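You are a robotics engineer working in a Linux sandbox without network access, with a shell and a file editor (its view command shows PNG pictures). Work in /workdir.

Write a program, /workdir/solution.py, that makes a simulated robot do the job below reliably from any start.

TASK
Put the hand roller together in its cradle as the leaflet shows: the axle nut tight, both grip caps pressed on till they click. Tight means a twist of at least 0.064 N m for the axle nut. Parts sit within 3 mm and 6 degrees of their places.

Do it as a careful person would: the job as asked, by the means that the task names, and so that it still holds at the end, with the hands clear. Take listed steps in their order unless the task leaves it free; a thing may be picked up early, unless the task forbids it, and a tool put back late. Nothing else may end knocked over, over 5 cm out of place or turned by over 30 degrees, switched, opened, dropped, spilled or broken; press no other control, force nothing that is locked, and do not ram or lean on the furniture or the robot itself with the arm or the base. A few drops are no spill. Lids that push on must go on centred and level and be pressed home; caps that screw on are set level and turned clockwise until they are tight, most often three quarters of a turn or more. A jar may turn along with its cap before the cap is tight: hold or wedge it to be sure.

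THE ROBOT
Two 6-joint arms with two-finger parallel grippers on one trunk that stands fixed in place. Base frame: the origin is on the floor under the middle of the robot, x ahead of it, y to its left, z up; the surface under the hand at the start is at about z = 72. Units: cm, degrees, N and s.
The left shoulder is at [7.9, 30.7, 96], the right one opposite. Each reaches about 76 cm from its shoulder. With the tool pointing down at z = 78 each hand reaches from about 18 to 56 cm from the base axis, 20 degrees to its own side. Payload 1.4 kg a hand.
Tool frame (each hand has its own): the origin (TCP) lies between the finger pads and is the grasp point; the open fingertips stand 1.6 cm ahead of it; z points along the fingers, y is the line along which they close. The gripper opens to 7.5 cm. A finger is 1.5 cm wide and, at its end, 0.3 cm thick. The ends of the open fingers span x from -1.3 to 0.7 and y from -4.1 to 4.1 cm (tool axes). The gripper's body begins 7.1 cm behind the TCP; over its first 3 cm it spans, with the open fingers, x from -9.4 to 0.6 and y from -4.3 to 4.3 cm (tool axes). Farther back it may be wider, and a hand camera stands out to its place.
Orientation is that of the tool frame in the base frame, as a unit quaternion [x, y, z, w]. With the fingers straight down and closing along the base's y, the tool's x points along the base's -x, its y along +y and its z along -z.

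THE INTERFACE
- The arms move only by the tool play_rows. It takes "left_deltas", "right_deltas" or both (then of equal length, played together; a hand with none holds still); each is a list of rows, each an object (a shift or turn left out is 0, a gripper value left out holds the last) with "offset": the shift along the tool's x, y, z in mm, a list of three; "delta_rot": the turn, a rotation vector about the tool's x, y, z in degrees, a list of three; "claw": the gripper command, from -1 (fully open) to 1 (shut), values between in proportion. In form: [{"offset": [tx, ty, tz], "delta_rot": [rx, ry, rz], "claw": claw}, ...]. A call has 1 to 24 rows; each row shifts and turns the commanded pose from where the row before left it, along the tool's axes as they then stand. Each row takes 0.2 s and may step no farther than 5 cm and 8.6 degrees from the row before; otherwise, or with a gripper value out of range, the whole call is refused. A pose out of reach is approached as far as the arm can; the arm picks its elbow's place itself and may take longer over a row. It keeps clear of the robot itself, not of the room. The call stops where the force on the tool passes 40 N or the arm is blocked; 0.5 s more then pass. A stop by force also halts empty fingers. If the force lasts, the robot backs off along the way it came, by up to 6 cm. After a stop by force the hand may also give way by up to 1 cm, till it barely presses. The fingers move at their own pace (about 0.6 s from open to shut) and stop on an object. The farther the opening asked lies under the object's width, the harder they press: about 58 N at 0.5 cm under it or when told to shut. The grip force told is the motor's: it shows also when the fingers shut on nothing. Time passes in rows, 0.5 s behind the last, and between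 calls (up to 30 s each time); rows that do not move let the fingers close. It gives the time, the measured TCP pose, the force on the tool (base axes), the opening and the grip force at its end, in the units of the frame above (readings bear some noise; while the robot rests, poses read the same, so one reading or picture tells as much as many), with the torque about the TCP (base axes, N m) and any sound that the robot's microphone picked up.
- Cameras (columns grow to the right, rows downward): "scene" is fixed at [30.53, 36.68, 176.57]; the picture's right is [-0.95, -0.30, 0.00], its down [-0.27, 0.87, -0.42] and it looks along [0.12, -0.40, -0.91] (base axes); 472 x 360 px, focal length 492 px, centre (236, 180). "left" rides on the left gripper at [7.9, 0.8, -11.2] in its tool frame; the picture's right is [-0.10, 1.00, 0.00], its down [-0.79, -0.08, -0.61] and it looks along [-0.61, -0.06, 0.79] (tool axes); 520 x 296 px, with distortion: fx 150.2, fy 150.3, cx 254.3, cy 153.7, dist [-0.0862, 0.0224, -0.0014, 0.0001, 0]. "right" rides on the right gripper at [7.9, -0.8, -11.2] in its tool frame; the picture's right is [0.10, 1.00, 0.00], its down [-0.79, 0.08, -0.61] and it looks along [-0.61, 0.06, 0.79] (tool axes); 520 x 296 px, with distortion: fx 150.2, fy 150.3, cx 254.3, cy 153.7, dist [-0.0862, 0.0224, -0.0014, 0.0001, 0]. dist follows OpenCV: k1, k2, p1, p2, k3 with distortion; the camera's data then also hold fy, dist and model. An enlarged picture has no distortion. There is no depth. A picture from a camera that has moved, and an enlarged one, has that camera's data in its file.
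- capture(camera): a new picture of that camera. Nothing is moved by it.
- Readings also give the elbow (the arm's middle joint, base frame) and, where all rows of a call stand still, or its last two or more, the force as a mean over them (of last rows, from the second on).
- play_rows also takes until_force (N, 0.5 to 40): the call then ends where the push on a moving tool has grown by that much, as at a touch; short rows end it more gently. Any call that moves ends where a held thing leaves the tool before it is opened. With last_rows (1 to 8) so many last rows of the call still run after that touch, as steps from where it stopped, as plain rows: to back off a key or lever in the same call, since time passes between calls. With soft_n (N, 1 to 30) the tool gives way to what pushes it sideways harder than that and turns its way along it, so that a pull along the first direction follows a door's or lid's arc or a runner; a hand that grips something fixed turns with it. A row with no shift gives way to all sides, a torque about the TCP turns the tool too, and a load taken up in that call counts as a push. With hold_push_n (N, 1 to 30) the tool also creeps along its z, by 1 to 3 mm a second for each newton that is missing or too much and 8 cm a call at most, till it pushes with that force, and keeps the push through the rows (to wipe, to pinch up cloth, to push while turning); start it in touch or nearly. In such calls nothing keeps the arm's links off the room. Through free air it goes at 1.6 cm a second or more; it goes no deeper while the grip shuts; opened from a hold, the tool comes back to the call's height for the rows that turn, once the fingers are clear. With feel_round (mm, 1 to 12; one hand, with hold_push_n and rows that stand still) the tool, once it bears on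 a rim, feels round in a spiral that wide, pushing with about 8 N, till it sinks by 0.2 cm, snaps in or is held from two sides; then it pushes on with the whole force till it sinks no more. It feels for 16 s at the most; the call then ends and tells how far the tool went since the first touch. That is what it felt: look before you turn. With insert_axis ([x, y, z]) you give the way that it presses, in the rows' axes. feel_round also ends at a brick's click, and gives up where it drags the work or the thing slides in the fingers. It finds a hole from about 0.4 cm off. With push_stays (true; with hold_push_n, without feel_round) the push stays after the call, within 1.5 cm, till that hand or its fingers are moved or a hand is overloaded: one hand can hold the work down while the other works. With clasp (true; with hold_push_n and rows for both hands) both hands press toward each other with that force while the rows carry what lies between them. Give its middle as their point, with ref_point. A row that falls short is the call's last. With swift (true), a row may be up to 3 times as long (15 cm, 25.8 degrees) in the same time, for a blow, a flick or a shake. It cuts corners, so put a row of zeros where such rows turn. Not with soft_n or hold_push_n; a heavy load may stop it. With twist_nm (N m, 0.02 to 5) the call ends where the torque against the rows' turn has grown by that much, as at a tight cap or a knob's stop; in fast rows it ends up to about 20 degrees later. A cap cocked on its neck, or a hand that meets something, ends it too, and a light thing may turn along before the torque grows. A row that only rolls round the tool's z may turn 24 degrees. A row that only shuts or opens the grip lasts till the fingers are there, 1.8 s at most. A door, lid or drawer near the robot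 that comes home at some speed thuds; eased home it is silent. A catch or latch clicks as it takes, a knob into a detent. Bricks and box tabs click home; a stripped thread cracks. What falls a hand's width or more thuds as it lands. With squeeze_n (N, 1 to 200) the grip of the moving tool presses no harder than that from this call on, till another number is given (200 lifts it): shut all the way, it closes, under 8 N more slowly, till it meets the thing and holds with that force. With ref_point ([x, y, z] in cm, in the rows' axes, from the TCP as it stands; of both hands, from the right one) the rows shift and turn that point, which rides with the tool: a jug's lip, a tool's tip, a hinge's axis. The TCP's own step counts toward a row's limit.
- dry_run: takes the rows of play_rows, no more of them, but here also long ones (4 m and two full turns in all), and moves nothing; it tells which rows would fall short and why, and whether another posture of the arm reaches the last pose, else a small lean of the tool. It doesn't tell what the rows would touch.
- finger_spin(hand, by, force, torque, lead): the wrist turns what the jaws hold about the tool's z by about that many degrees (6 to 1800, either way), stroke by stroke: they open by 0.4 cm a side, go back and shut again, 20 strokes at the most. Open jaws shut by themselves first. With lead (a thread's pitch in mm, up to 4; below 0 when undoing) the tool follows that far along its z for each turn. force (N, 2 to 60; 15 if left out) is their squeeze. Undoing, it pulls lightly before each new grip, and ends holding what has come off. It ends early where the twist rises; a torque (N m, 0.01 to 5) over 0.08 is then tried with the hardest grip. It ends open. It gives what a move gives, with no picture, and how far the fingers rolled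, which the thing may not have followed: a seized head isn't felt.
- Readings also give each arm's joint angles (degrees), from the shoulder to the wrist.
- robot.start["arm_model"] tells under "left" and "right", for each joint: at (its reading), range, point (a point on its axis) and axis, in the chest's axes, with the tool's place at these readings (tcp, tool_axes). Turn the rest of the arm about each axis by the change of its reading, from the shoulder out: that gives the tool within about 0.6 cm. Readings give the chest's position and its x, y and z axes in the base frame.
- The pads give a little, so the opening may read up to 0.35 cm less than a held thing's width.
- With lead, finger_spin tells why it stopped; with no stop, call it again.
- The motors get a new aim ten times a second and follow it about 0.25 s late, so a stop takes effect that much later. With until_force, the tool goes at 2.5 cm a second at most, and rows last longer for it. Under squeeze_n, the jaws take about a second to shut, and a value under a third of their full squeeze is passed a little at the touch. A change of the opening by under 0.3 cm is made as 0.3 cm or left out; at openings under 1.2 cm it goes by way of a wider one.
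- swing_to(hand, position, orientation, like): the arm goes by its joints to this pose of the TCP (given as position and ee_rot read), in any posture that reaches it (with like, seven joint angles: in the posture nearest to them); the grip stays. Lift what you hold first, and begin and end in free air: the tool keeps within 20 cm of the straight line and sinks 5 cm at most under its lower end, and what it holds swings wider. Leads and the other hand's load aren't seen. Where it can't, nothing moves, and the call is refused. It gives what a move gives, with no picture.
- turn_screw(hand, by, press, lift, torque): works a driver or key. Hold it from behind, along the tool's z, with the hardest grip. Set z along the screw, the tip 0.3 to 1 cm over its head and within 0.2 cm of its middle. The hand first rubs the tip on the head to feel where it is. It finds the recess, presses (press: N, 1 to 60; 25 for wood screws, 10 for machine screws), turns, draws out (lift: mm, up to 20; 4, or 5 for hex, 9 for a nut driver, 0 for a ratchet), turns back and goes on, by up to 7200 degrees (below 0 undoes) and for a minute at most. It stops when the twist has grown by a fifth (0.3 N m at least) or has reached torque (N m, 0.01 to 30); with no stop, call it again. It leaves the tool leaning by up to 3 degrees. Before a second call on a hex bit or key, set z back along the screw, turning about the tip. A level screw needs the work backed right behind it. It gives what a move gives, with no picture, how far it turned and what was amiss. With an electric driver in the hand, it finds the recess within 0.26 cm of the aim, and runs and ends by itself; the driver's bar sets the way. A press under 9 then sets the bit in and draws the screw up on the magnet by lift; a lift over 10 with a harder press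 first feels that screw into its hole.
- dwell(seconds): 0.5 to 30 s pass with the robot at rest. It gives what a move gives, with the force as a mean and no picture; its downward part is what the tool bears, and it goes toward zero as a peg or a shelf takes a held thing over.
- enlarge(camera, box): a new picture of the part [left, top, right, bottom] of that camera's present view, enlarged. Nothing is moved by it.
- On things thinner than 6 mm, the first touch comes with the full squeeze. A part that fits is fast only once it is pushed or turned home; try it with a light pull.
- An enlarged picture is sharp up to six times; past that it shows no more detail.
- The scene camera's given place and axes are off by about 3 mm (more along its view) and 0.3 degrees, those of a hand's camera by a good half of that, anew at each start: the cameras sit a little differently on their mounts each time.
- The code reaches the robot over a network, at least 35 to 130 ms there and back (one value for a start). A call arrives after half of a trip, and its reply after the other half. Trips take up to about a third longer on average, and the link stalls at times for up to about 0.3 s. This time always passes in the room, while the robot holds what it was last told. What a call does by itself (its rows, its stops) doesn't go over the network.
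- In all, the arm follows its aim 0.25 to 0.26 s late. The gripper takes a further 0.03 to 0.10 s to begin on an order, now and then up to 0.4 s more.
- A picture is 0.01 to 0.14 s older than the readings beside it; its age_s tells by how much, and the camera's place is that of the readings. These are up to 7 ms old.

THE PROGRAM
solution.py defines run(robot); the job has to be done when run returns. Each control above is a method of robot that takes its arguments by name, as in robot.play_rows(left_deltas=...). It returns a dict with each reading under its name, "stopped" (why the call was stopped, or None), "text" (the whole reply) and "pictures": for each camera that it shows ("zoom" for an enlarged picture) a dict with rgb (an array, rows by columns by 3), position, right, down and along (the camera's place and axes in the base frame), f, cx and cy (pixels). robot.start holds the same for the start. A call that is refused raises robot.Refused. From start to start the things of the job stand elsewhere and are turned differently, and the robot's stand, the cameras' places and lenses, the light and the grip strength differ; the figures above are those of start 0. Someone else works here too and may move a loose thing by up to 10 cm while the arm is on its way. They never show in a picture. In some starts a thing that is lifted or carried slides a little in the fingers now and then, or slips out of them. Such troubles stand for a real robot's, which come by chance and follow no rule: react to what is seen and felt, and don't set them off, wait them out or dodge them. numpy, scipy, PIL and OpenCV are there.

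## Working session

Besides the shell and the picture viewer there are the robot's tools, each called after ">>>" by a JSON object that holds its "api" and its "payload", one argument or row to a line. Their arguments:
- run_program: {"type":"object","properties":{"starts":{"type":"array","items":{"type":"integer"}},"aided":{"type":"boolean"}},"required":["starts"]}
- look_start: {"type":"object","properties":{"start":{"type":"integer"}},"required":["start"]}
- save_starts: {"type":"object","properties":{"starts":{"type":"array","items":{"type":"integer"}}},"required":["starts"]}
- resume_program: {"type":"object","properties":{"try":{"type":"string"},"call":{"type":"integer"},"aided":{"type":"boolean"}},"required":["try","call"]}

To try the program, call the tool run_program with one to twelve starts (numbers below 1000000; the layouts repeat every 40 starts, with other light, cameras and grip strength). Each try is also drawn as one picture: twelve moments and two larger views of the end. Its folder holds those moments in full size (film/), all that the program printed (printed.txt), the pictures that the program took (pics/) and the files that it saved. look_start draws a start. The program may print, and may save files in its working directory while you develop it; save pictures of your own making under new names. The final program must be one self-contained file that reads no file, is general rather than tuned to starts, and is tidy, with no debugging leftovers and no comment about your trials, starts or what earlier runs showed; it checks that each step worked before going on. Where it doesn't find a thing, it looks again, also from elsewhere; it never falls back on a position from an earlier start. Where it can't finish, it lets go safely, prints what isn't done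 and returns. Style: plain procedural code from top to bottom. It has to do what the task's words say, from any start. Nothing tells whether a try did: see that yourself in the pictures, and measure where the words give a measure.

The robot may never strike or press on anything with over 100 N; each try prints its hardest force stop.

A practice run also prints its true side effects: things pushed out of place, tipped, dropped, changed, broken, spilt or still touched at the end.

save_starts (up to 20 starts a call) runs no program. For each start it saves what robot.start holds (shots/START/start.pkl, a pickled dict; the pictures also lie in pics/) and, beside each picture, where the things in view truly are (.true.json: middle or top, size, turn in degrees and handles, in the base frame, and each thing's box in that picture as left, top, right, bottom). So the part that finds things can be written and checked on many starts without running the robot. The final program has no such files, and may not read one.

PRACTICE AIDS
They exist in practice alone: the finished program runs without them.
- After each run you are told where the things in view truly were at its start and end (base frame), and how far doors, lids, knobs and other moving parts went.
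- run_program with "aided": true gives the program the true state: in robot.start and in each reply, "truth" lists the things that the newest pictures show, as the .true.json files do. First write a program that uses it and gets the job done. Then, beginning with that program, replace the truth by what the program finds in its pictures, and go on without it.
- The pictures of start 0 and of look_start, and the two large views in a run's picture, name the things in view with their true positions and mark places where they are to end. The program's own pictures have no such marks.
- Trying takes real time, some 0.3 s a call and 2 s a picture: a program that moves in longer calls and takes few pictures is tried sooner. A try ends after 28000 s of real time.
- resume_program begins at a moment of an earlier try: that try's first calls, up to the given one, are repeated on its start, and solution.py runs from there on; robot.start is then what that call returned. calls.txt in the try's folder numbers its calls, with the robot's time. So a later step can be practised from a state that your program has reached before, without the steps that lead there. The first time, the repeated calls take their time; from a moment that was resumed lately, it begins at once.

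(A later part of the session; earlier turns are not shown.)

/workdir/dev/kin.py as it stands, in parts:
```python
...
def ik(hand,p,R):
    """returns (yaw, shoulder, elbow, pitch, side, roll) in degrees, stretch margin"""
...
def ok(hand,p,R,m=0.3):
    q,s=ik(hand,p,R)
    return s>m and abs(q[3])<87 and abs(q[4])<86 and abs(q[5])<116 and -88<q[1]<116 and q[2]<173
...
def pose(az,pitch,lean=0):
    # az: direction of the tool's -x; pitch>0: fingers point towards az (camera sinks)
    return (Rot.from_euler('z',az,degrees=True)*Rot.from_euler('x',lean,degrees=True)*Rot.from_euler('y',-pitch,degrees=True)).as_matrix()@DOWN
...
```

```bash
cd /workdir; d=$(ls -d runs/* | tail -1); cat $d/printed.txt; ls $d/pics
```

```text
/workdir/runs/004_start0 True
time: 2.6
left_position: [48.02, 22.19, 86.06]
left_ee_rot: [0.214, 0.973, -0.016, 0.087]
left_contact_force: [-10.9, 2.6, -1.2]
left_torque: [-0.02, -0.1, -0.03]
left_grip_width: 7.49
left_grip_force: 0.1
left_joint angles: [11.1, 38.4, 0.0, 79.7, 52.1, 88.0, -13.6]
left_elbow: [24.02, 26.52, 116.71]
right_position: [33.4, -28.21, 96.89]
right_ee_rot: [0.001, 1.0, 0.004, 0.003]
right_contact_force: [-1.0, 0.0, -0.1]
right_torque: [-0.01, 0.0, 0.02]
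right_grip_width: 7.49
right_grip_force: 0.0
right_joint angles: [3.0, 9.8, 0.0, 96.4, 73.4, 89.6, 3.1]
right_elbow: [12.49, -29.69, 122.01]
left joints allow a turn about the tool's z of: [100.0, -130.0]
chest position: [-0.01, -0.01, 95.99]
chest axes: [[1.0, 0.0, 0.0], [0.0, 1.0, 0.0], [0.0, 0.0, 1.0]]
move t 2.6 err mm [0.2 1.9 0.6] deg [ 0.26 -0.28  0.22] F [-10.9, 2.6, -1.2] None []
zero t 3.4 err mm [0.3 1.9 0.8] deg [ 0.15 -0.25  0.21] F [-2.3, 1.4, -0.6] None []
zero t 4.2 err mm [0.3 1.9 0.8] deg [ 0.15 -0.25  0.21] F [-2.0, 0.4, -0.7] None []
dwell t 5.8 err mm [0.4 1.8 0.8] deg [ 0.15 -0.25  0.21] F [-2.5, 0.4, -0.6] None []
(1, 0, 0)[48.27 22.13 86.03] t 6.5 err mm [1.7 1.3 0.3] deg [ 0.13 -0.36  0.1 ] F [-0.5, 0.1, -0.7] None []
(1, 0, 0)[48.28 22.14 86.02] t 7.3 err mm [0.8 1.4 0.2] deg [ 0.13 -0.36  0.1 ] F [-2.5, 1.3, 0.0] None []
(1, 0, 0)[48.46 22.14 86.08] t 8.1 err mm [1.6 1.4 0.8] deg [ 0.22 -0.5   0.12] F [-2.6, 1.0, 0.2] None []
(1, 0, 0)[48.52 22.09 86.02] t 8.9 err mm [1.2 0.9 0.2] deg [ 0.22 -0.5   0.12] F [-3.3, 0.9, -0.2] None []
(1, 0, 0)[48.59 22.1  86.  ] t 9.7 err mm [0.9 1.  0. ] deg [ 0.22 -0.5   0.12] F [-3.3, 0.5, -0.3] None []
(-1, 0, 0)[48.59 22.1  86.01] t 10.5 err mm [1.9 1.  0.1] deg [ 0.22 -0.5   0.12] F [-3.0, 0.5, 0.0] None []
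(-1, 0, 0)[48.45 22.06 85.92] t 11.3 err mm [ 1.5  0.6 -0.8] deg [ 0.15 -0.26  0.08] F [3.6, -0.2, 0.2] None []
(-1, 0, 0)[48.41 22.09 85.88] t 12.1 err mm [ 2.1  0.9 -1.2] deg [ 0.16 -0.25  0.1 ] F [1.6, 0.3, -0.1] None []
(-1, 0, 0)[48.31 22.11 85.82] t 12.9 err mm [ 2.1  1.1 -1.8] deg [ 0.32 -0.06  0.11] F [3.1, 0.1, 0.2] None []
(-1, 0, 0)[48.17 22.05 85.78] t 13.7 err mm [ 1.7  0.5 -2.2] deg [0.23 0.08 0.09] F [3.4, -1.3, -0.1] None []
(-1, 0, 0)[48.02 22.1  85.81] t 14.5 err mm [ 1.2  1.  -1.9] deg [ 0.26  0.19 -0.02] F [3.0, 0.0, -0.8] None []
(-1, 0, 0)[47.81 22.11 85.73] t 15.3 err mm [ 0.1  1.1 -2.7] deg [ 0.42  0.39 -0.01] F [3.6, -0.5, 1.0] None []
(-1, 0, 0)[47.68 22.18 85.77] t 16.1 err mm [-0.2  1.8 -2.3] deg [ 0.31  0.41 -0.02] F [2.4, -0.4, 0.5] None []
(0, 1, 0)[47.68 22.22 85.76] t 16.9 err mm [-0.2  1.2 -2.4] deg [ 0.31  0.41 -0.02] F [2.3, -0.2, 0.3] None []
(0, 1, 0)[47.68 22.23 85.74] t 17.7 err mm [-0.2  0.3 -2.6] deg [ 0.31  0.41 -0.02] F [2.0, 0.1, 0.7] None []
(0, 1, 0)[47.69 22.34 85.86] t 18.5 err mm [-0.1  0.4 -1.4] deg [ 0.29  0.3  -0.02] F [2.9, -1.4, -0.2] None []
(0, 1, 0)[47.71 22.43 85.87] t 19.3 err mm [ 0.1  0.3 -1.3] deg [ 0.4   0.28 -0.01] F [2.0, -0.3, 0.2] None []
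(0, 1, 0)[47.59 22.47 85.79] t 20.1 err mm [-1.1 -0.3 -2.1] deg [ 0.42  0.39 -0.01] F [2.6, -1.2, -0.1] None []
(0, 1, 0)[47.65 22.62 85.74] t 20.9 err mm [-0.5  0.2 -2.6] deg [ 0.4   0.28 -0.01] F [-5.1, 0.3, -1.0] None []
(0, -1, 0)[47.62 22.52 85.79] t 21.7 err mm [-0.8  0.2 -2.1] deg [ 0.4   0.28 -0.01] F [0.4, -0.6, 0.5] None []
(0, -1, 0)[47.62 22.45 85.8 ] t 22.5 err mm [-0.8  0.5 -2. ] deg [ 0.41  0.27 -0.12] F [-0.3, -0.2, -0.3] None []
(0, -1, 0)[47.62 22.4  85.79] t 23.3 err mm [-0.8  1.  -2.1] deg [ 0.31  0.29 -0.27] F [0.0, 0.1, -0.3] None []
(0, -1, 0)[47.62 22.39 85.8 ] t 24.1 err mm [-0.8  1.9 -2. ] deg [ 0.31  0.29 -0.27] F [-1.0, -0.3, 0.1] None []
(0, -1, 0)[47.63 22.33 85.83] t 24.9 err mm [-0.7  2.3 -1.7] deg [ 0.41  0.27 -0.12] F [-1.4, -0.7, -0.8] None []
(0, -1, 0)[47.71 22.24 85.9 ] t 25.7 err mm [ 0.1  2.4 -1. ] deg [ 0.36  0.04 -0.14] F [2.8, 0.6, 0.1] None []
(0, -1, 0)[47.69 22.21 85.87] t 26.5 err mm [-0.1  3.1 -1.3] deg [ 0.24  0.08 -0.02] F [-9.2, 2.1, -1.0] None []
(0, -1, 0)[47.65 22.02 85.9 ] t 27.3 err mm [-0.5  2.2 -1. ] deg [ 0.24  0.08 -0.02] F [1.9, 0.5, 1.8] None []
(0, 0, 1)[47.64 21.94 85.93] t 28.1 err mm [-0.6  1.4 -1.7] deg [ 0.24  0.08 -0.02] F [-0.9, 0.9, 0.1] None []
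(0, 0, 1)[47.72 21.98 86.04] t 28.9 err mm [ 0.2  1.8 -1.6] deg [ 0.21 -0.04 -0.04] F [-4.5, 0.9, -2.0] None []
(0, 0, 1)[47.68 21.97 86.06] t 29.7 err mm [-0.2  1.7 -2.4] deg [ 0.24  0.08 -0.02] F [-0.5, 0.8, -0.2] None []
(0, 0, 1)[47.62 21.97 86.07] t 30.4 err mm [-0.8  1.7 -3.3] deg [ 0.27  0.19 -0.13] F [-0.4, 0.8, -0.8] None []
(0, 0, 1)[47.57 21.93 86.11] t 31.2 err mm [-1.3  1.3 -3.9] deg [ 0.3   0.3  -0.13] F [0.1, 1.0, -1.6] None []
(0, 0, 1)[47.62 21.94 86.15] t 32.0 err mm [-0.8  1.4 -4.5] deg [ 0.3   0.3  -0.13] F [-0.6, 1.2, -1.3] None []
(0, 0, -1)[47.62 21.94 86.16] t 32.8 err mm [-0.8  1.4 -3.4] deg [ 0.3   0.3  -0.13] F [0.3, 1.3, -1.0] None []
(0, 0, -1)[47.63 21.97 86.16] t 33.6 err mm [-0.7  1.7 -2.4] deg [ 0.16  0.21 -0.14] F [0.9, -0.4, 0.0] None []
(0, 0, -1)[47.64 21.94 86.14] t 34.4 err mm [-0.6  1.4 -1.6] deg [ 0.16  0.21 -0.14] F [0.5, -0.6, 0.9] None []
(0, 0, -1)[47.73 21.93 86.18] t 35.2 err mm [ 0.3  1.3 -0.2] deg [ 0.25  0.08 -0.13] F [1.6, -0.7, 0.9] None []
(0, 0, -1)[47.73 21.9  86.11] t 36.0 err mm [0.3 1.  0.1] deg [ 0.22 -0.04 -0.15] F [1.4, 0.0, 0.6] None []
(0, 0, -1)[47.73 21.9  86.11] t 36.8 err mm [0.3 1.  1.1] deg [ 0.22 -0.04 -0.15] F [1.2, 0.7, 0.1] None []
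(0, 0, -1)[47.77 21.87 86.08] t 37.6 err mm [0.7 0.7 1.8] deg [ 0.19 -0.15 -0.04] F [0.3, -0.2, 0.4] None []
(0, 0, -1)[47.67 21.92 85.9 ] t 38.4 err mm [-0.3  1.2  1. ] deg [ 0.19 -0.15 -0.04] F [1.9, 0.0, 0.6] None []
(10, 0, 0) t 39.2 err mm [-1.3 -0.4  2.4] deg [ 0.11 -0.49 -0.03] F [-5.2, 1.2, -0.2] None []
(-10, 0, 0) t 40.0 err mm [-2.1  0.9 -3.4] deg [ 0.37  0.63 -0.14] F [5.2, -0.7, -0.5] None []
(0, 10, 0) t 40.8 err mm [-2.8 -2.5 -3.4] deg [ 0.41  0.27 -0.12] F [3.5, -0.7, -0.5] None []
(0, -10, 0) t 41.6 err mm [-2.8  1.5 -2.6] deg [ 0.38  0.17 -0.01] F [-1.2, 0.5, -0.7] None []
(0, 0, 10) t 42.4 err mm [-2.3  1.  -5.6] deg [ 0.31  0.41 -0.02] F [0.7, 0.4, -1.7] None []
(0, 0, -10) t 43.2 err mm [0.4 0.2 0.8] deg [ 0.14 -0.38 -0.03] F [2.1, -0.3, 0.0] None []
taken
1.85 times; it has an f, cx and cy of its own
left hand would fall short: row 2, 3 (row 2: the arm can't take that pose from this posture; short by 0.9 cm and 0.0 degrees; no clear posture reaches the last pose from here; it does with the tool turned by [10.0, -28.0, 4.0] degrees about the base axes)
000_left.json
000_left.png
000_right.json
000_right.png
000_scene.json
000_scene.png
059_left.json
059_left.png
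060_zoom.json
060_zoom.png
```

```bash
cd /workdir; cat > dev/sheet.py <<'EOF'
import sys
from PIL import Image
def sheet(fs,out,cols=3,scale=1):
    ims=[Image.open(f).convert('RGB') if isinstance(f,str) else Image.fromarray(f) for f in fs]
    ims=[im.resize((int(im.width*scale),int(im.height*scale)),Image.BICUBIC) if scale!=1 else im for im in ims]
    w=max(i.width for i in ims);h=max(i.height for i in ims)
    cols=min(cols,len(ims))
    rows=(len(ims)+cols-1)//cols
    S=Image.new('RGB',(w*cols,h*rows))
    for i,im in enumerate(ims): S.paste(im,((i%cols)*w,(i//cols)*h))
    S.save(out)
if __name__=='__main__':
    sheet(sys.argv[4:],sys.argv[1],int(sys.argv[2]),float(sys.argv[3]))
EOF
python3 dev/sheet.py pics/a.png 2 1.6 runs/004_start0/pics/059_left.png runs/004_start0/pics/060_zoom.png; cat runs/004_start0/pics/060_zoom.json; cat runs/004_start0/pics/059_left.json
```

```text
{"position": [39.12, 26.62, 95.56], "right": [0.5093, 0.8602, 0.0237], "down": [0.567, -0.3562, 0.7428], "along": [0.6474, -0.3648, -0.6691], "f": 278.3, "cx": 247.8, "cy": 146.2, "age_s": 0.029}{"position": [39.13, 26.62, 95.55], "right": [0.5093, 0.8602, 0.0237], "down": [0.5669, -0.3561, 0.7428], "along": [0.6475, -0.3648, -0.6691], "f": 150.2, "cx": 254.3, "cy": 153.7, "fy": 150.3, "dist": [-0.0862, 0.0224, -0.0014, 0.0001, 0], "model": "radial", "age_s": 0.04}
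```

View /workdir/pics/a.png

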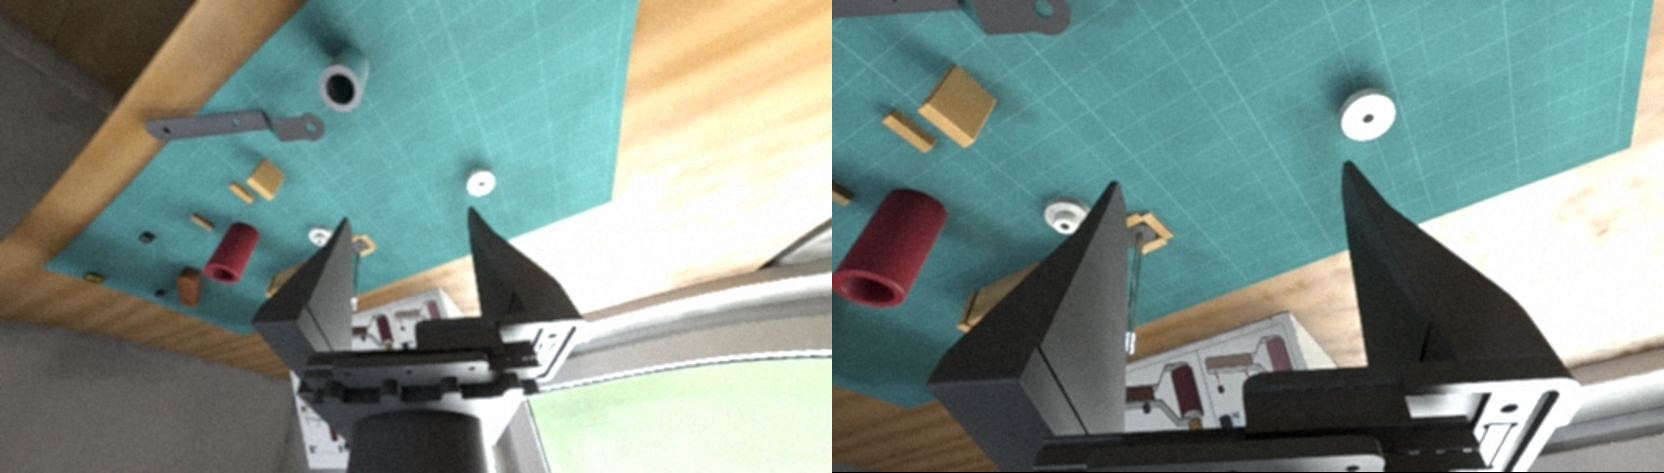

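```bash
cd /workdir; cat > dev/base.py <<'EOF'
import sys, time, os, pickle
import numpy as np, cv2
from scipy.spatial.transform import Rotation as Rot
from kin import *
np.set_printoptions(precision=2,suppress=True,linewidth=160)
def rd(r,h): return np.array(r[h+'_position']),Rot.from_quat(r[h+'_ee_rot']).as_matrix()
def rows(p0,R0,p1,R1,step=3.,ang=7.):
    rv=Rot.from_matrix(R0.T@R1).as_rotvec(degrees=True)
    n=int(max(1,np.ceil(np.linalg.norm(p1-p0)/step),np.ceil(np.linalg.norm(rv)/ang)))
    out=[];R=R0
    for i in range(n):
        out.append({'offset':list(R.T@(p1-p0)*10/n),'delta_rot':list(rv/n)})
        R=R@Rot.from_rotvec(rv/n,degrees=True).as_matrix()
    return out
class Arm:
    def __init__(s,robot,h):
        s.robot=robot;s.h=h;s.p,s.R=rd(robot.start,h);s.r=robot.start
    def play(s,rw,**k):
        for i in range(0,len(rw),24):
            s.r=s.robot.play_rows(**{s.h+'_deltas':rw[i:i+24]},**k)
            if s.r['stopped']: print('STOP',s.r['stopped'])
        return s.r
    def go(s,p,R,**k):
        p=np.array(p,float)
        assert ok(s.h,p,R),(p,ik(s.h,p,R))
        r=s.play(rows(s.p,s.R,p,R),**k); s.p,s.R=p,R
        return r
    def claw(s,c,**k): return s.play([{'claw':c}],**k)
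LOG=[]
def snap(robot,cam,box=None,**tags):
    r=robot.enlarge(camera=cam,box=[int(round(b)) for b in box]) if box is not None else robot.capture(camera=cam)
    p=dict(r['pictures']['zoom' if box is not None else cam]); p.update(tags); p['cam']=cam; p['truth']=r.get('truth')
    LOG.append(p); return p
def save(): pickle.dump(LOG,open('log.pkl','wb'))
def zbox(cx,cy,m,w=520,h=296): return [cx-w/2/m,cy-h/2/m,cx+w/2/m,cy+h/2/m]
def proj(p,X):
    d=np.atleast_2d(X)-p['position']
    z=d@p['along']
    return np.c_[p['cx']+p['f']*(d@p['right'])/z,p['cy']+p['f']*(d@p['down'])/z]
def ortho(p,x0,x1,y0,y1,res,z=72.6):
    xs=np.arange(x1,x0,-res); ys=np.arange(y1,y0,-res)
    Y,X=np.meshgrid(ys,xs)
    uv=proj(p,np.c_[X.ravel(),Y.ravel(),np.full(X.size,z)]).reshape(*X.shape,2).astype(np.float32)-0.5
    return cv2.remap(p['rgb'],uv[...,0],uv[...,1],cv2.INTER_CUBIC)
EOF
cat > solution.py <<'EOF'
import sys; sys.path.insert(0,'/workdir/dev')
from base import *
def run(robot):
    L=Arm(robot,'left');Rr=Arm(robot,'right')
    L.go([22,50,100],pose(30,0)); Rr.go([22,-50,100],pose(-30,0))
    S=robot.start['pictures']['scene']
    for x in range(90,350,70):
        for y in (100,150,200):
            snap(robot,'scene',[x,y,x+79,y+60])
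    save()
EOF
```

```text
(no output)
```

>>> {"api": "run_program", "payload": {
  "starts": [9]
}}

```text
start 9: the program ran to its end; ended at 5 s after 14 calls; force stops 0; side effects: none; picture: runs/005_start9/film.png
truly, at the start (base frame, cm): nylon bush middle [43.1, 13.8, 73.3], turned 16.0 degrees; roller core middle [43.9, 8.6, 76.1], turned 133.0 degrees; rubber sleeve middle [44.8, -1.1, 76.1], turned -47.0 degrees; nylon bush middle [61.0, 22.0, 73.3], turned 90.0 degrees; wooden grip middle [58.7, -35.7, 73.7], turned -30.0 degrees; side arm middle [53.2, -3.2, 74.5], turned -110.0 degrees; axle nut middle [50.2, -37.0, 73.1], turned 177.0 degrees; grip cap middle [43.0, -29.0, 73.2], turned -45.0 degrees; grip cap middle [46.5, -24.7, 73.2], turned 88.0 degrees
truly, at the end (base frame, cm): nylon bush middle [43.1, 13.8, 73.3], turned 16.0 degrees; roller core middle [43.9, 8.6, 76.1], turned 133.0 degrees; rubber sleeve middle [44.8, -1.1, 76.1], turned -47.0 degrees; nylon bush middle [61.0, 22.0, 73.3], turned 90.0 degrees; wooden grip middle [58.7, -35.7, 73.7], turned -30.0 degrees; side arm middle [53.2, -3.2, 74.5], turned -110.0 degrees; axle nut middle [50.2, -37.0, 73.1], turned 177.0 degrees; grip cap middle [43.0, -29.0, 73.2], turned -45.0 degrees; grip cap middle [46.5, -24.7, 73.2], turned 88.0 degrees
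```

```bash
cd /workdir; d=$(ls -d runs/* | tail -1); cd dev; python3 - <<EOF
from base import *
from PIL import Image
L=pickle.load(open('../$d/log.pkl','rb'))
acc=0;w=0
for p in L:
    o=ortho(p,39,76,-43,39,0.05).astype(float)
    q=dict(p);m=np.zeros(p['rgb'].shape[:2],np.float32);m[4:-4,4:-4]=1;q['rgb']=m
    m=(ortho(q,39,76,-43,39,0.05)>0.99)[...,None]
    acc=acc+o*m;w=w+m
o=(acc/np.maximum(w,1)).astype(np.uint8)
Image.fromarray(o).save('../pics/a.png'); np.save('ortho9.npy',o)
EOF
```

```text
(no output)
```

View /workdir/pics/a.png

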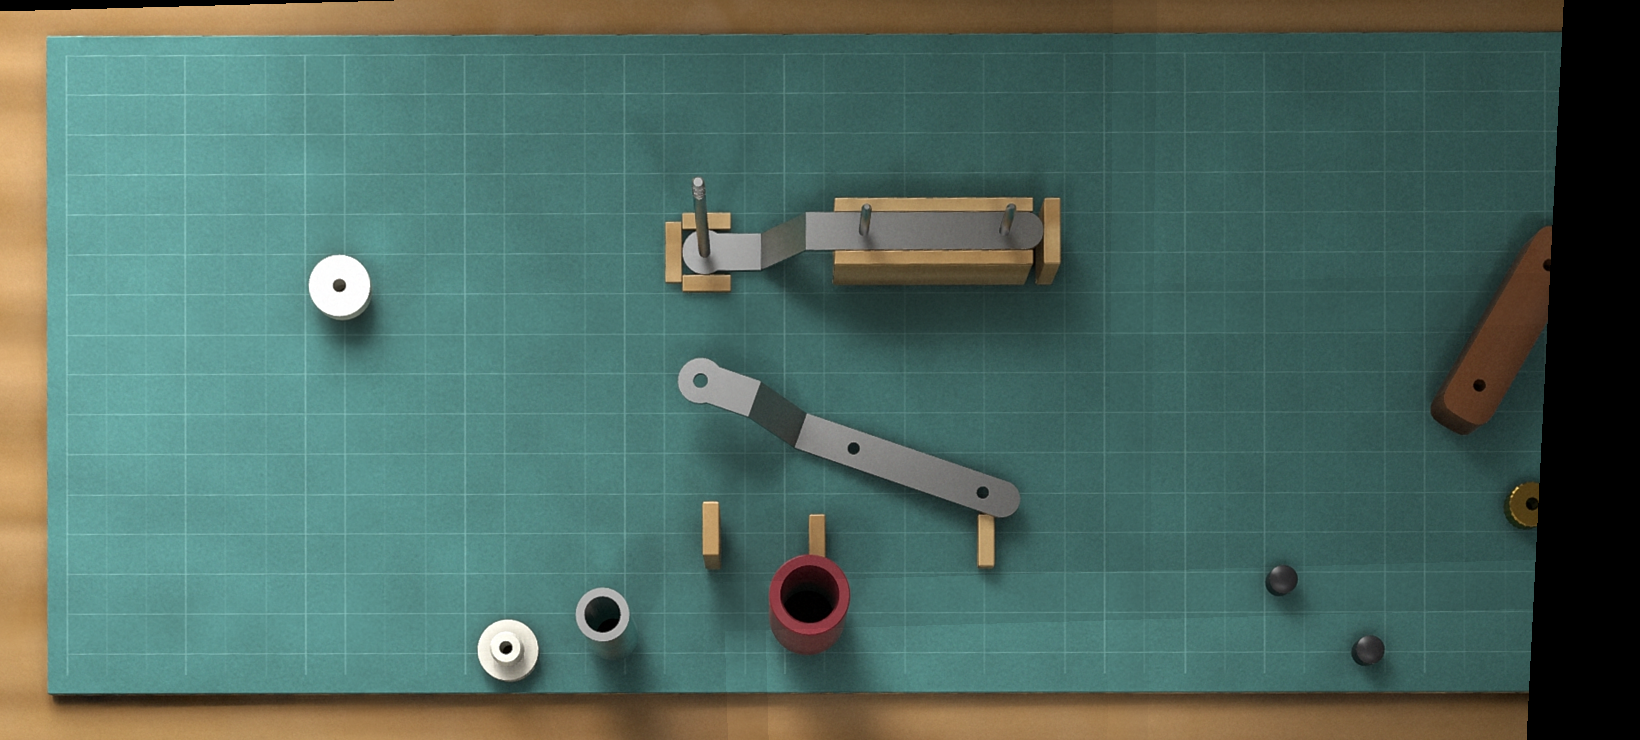

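```bash
cd /workdir; cat > solution.py <<'EOF'
import sys; sys.path.insert(0,'/workdir/dev')
from base import *
def run(robot):
    rng=np.random.default_rng(1)
    A={'left':Arm(robot,'left'),'right':Arm(robot,'right')}
    A['left'].go([22,50,100],pose(30,0)); A['right'].go([22,-50,100],pose(-30,0))
    for h,sg in (('left',1),('right',-1)):
        a=A[h];n=0
        a.go([42,22*sg,92],pose(0,0))
        while n<36:
            p=np.array([rng.uniform(42,60),sg*rng.uniform(-8,30),rng.uniform(86,92)])
            R=pose(rng.uniform(-90,90),rng.uniform(-20,28),rng.uniform(-10,10))
            if not all(ok(h,a.p+(p-a.p)*t,a.R@Rot.from_rotvec(t*Rot.from_matrix(a.R.T@R).as_rotvec()).as_matrix(),1) for t in np.linspace(0.1,1,10)): continue
            a.go(p,R); n+=1
            r=robot.dwell(seconds=0.5)
            snap(robot,h,zbox(254,110,1.6),read=rd(r,h),cmd=(p,R),q=r[h+'_joint angles'])
            if n%6==0:
                for d in ([0,0,2],[0,0,-2],[0,2,0],[0,-2,0]):
                    a.play(rows(p,R,p+d,R)+[{}]+rows(p+d,R,p,R)); r=robot.dwell(seconds=0.5)
                    snap(robot,h,zbox(254,110,1.6),read=rd(r,h),cmd=(p,R),q=r[h+'_joint angles'],rep=d)
        a.go([42,22*sg,92],pose(0,0)); a.go([22,50*sg,100],pose(30*sg,0))
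    save()
EOF
```

```text
(no output)
```

>>> {"api": "run_program", "payload": {
  "starts": [0,1]
}}

```text
start 0: the program ran to its end; ended at 416 s after 369 calls; force stops 0; side effects: none; picture: runs/006_start0/film.png
truly, at the start (base frame, cm): nylon bush middle [53.5, 6.0, 73.3], turned 41.0 degrees; roller core middle [40.7, 21.5, 76.1], turned 45.0 degrees; rubber sleeve middle [47.7, -2.5, 76.1], turned 124.0 degrees; nylon bush middle [56.0, 27.0, 73.3], turned 90.0 degrees; wooden grip middle [50.3, -21.5, 73.7], turned -63.0 degrees; side arm middle [38.5, 9.7, 74.3], turned -117.0 degrees; axle nut middle [40.7, -32.5, 73.1], turned 5.0 degrees; grip cap middle [40.9, -14.3, 73.2], turned 121.0 degrees; grip cap middle [48.6, -29.5, 73.2], turned -132.0 degrees; project board middle [52.5, 3.0, 74.3], turned -90.0 degrees; roller frame middle [58.0, 1.3, 77.7], turned -90.0 degrees
truly, at the end (base frame, cm): nylon bush middle [53.5, 6.0, 73.3], turned 41.0 degrees; roller core middle [40.7, 21.5, 76.1], turned 45.0 degrees; rubber sleeve middle [47.7, -2.5, 76.1], turned 124.0 degrees; nylon bush middle [56.0, 27.0, 73.3], turned 90.0 degrees; wooden grip middle [50.3, -21.5, 73.7], turned -63.0 degrees; side arm middle [38.5, 9.7, 74.3], turned -117.0 degrees; axle nut middle [40.7, -32.5, 73.1], turned 5.0 degrees; grip cap middle [40.9, -14.3, 73.2], turned 121.0 degrees; grip cap middle [48.6, -29.5, 73.2], turned -132.0 degrees

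start 1: the program ran to its end; ended at 416 s after 369 calls; force stops 0; side effects: none; picture: runs/006_start1/film.png
truly, at the start (base frame, cm): nylon bush middle [51.7, 24.2, 73.3], turned 124.0 degrees; roller core middle [32.5, 14.5, 76.1], turned -86.0 degrees; rubber sleeve middle [44.0, 13.7, 76.1], turned -171.0 degrees; nylon bush middle [51.0, 32.0, 73.3], turned 90.0 degrees; wooden grip middle [42.4, -18.8, 73.7], turned 99.0 degrees; side arm middle [31.3, -3.3, 74.3], turned -76.0 degrees; axle nut middle [45.3, -28.3, 73.1], turned 90.0 degrees; grip cap middle [43.5, 1.1, 73.2], turned 73.0 degrees; grip cap middle [45.2, 7.2, 73.2], turned 141.0 degrees; project board middle [47.5, 8.0, 74.3], turned -90.0 degrees; roller frame middle [53.0, 6.3, 77.7], turned -90.0 degrees
truly, at the end (base frame, cm): nylon bush middle [51.7, 24.2, 73.3], turned 124.0 degrees; roller core middle [32.5, 14.5, 76.1], turned -86.0 degrees; rubber sleeve middle [44.0, 13.7, 76.1], turned -171.0 degrees; nylon bush middle [51.0, 32.0, 73.3], turned 90.0 degrees; wooden grip middle [42.4, -18.8, 73.7], turned 99.0 degrees; side arm middle [31.3, -3.3, 74.3], turned -76.0 degrees; axle nut middle [45.3, -28.3, 73.1], turned 90.0 degrees; grip cap middle [43.5, 1.1, 73.2], turned 73.0 degrees; grip cap middle [45.2, 7.2, 73.2], turned 141.0 degrees
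```

```bash
cd /workdir; ls runs; d=$(ls -d runs/* | tail -1); cd dev; python3 - <<EOF
from base import *
from sheet import sheet
L=pickle.load(open('../$d/log.pkl','rb'))
sheet([p['rgb'] for p in L[0:120:14]],'../pics/a.png',3)
EOF
```

```text
002_start1
003_start0
004_start0
005_start9
006_start0
006_start1
```

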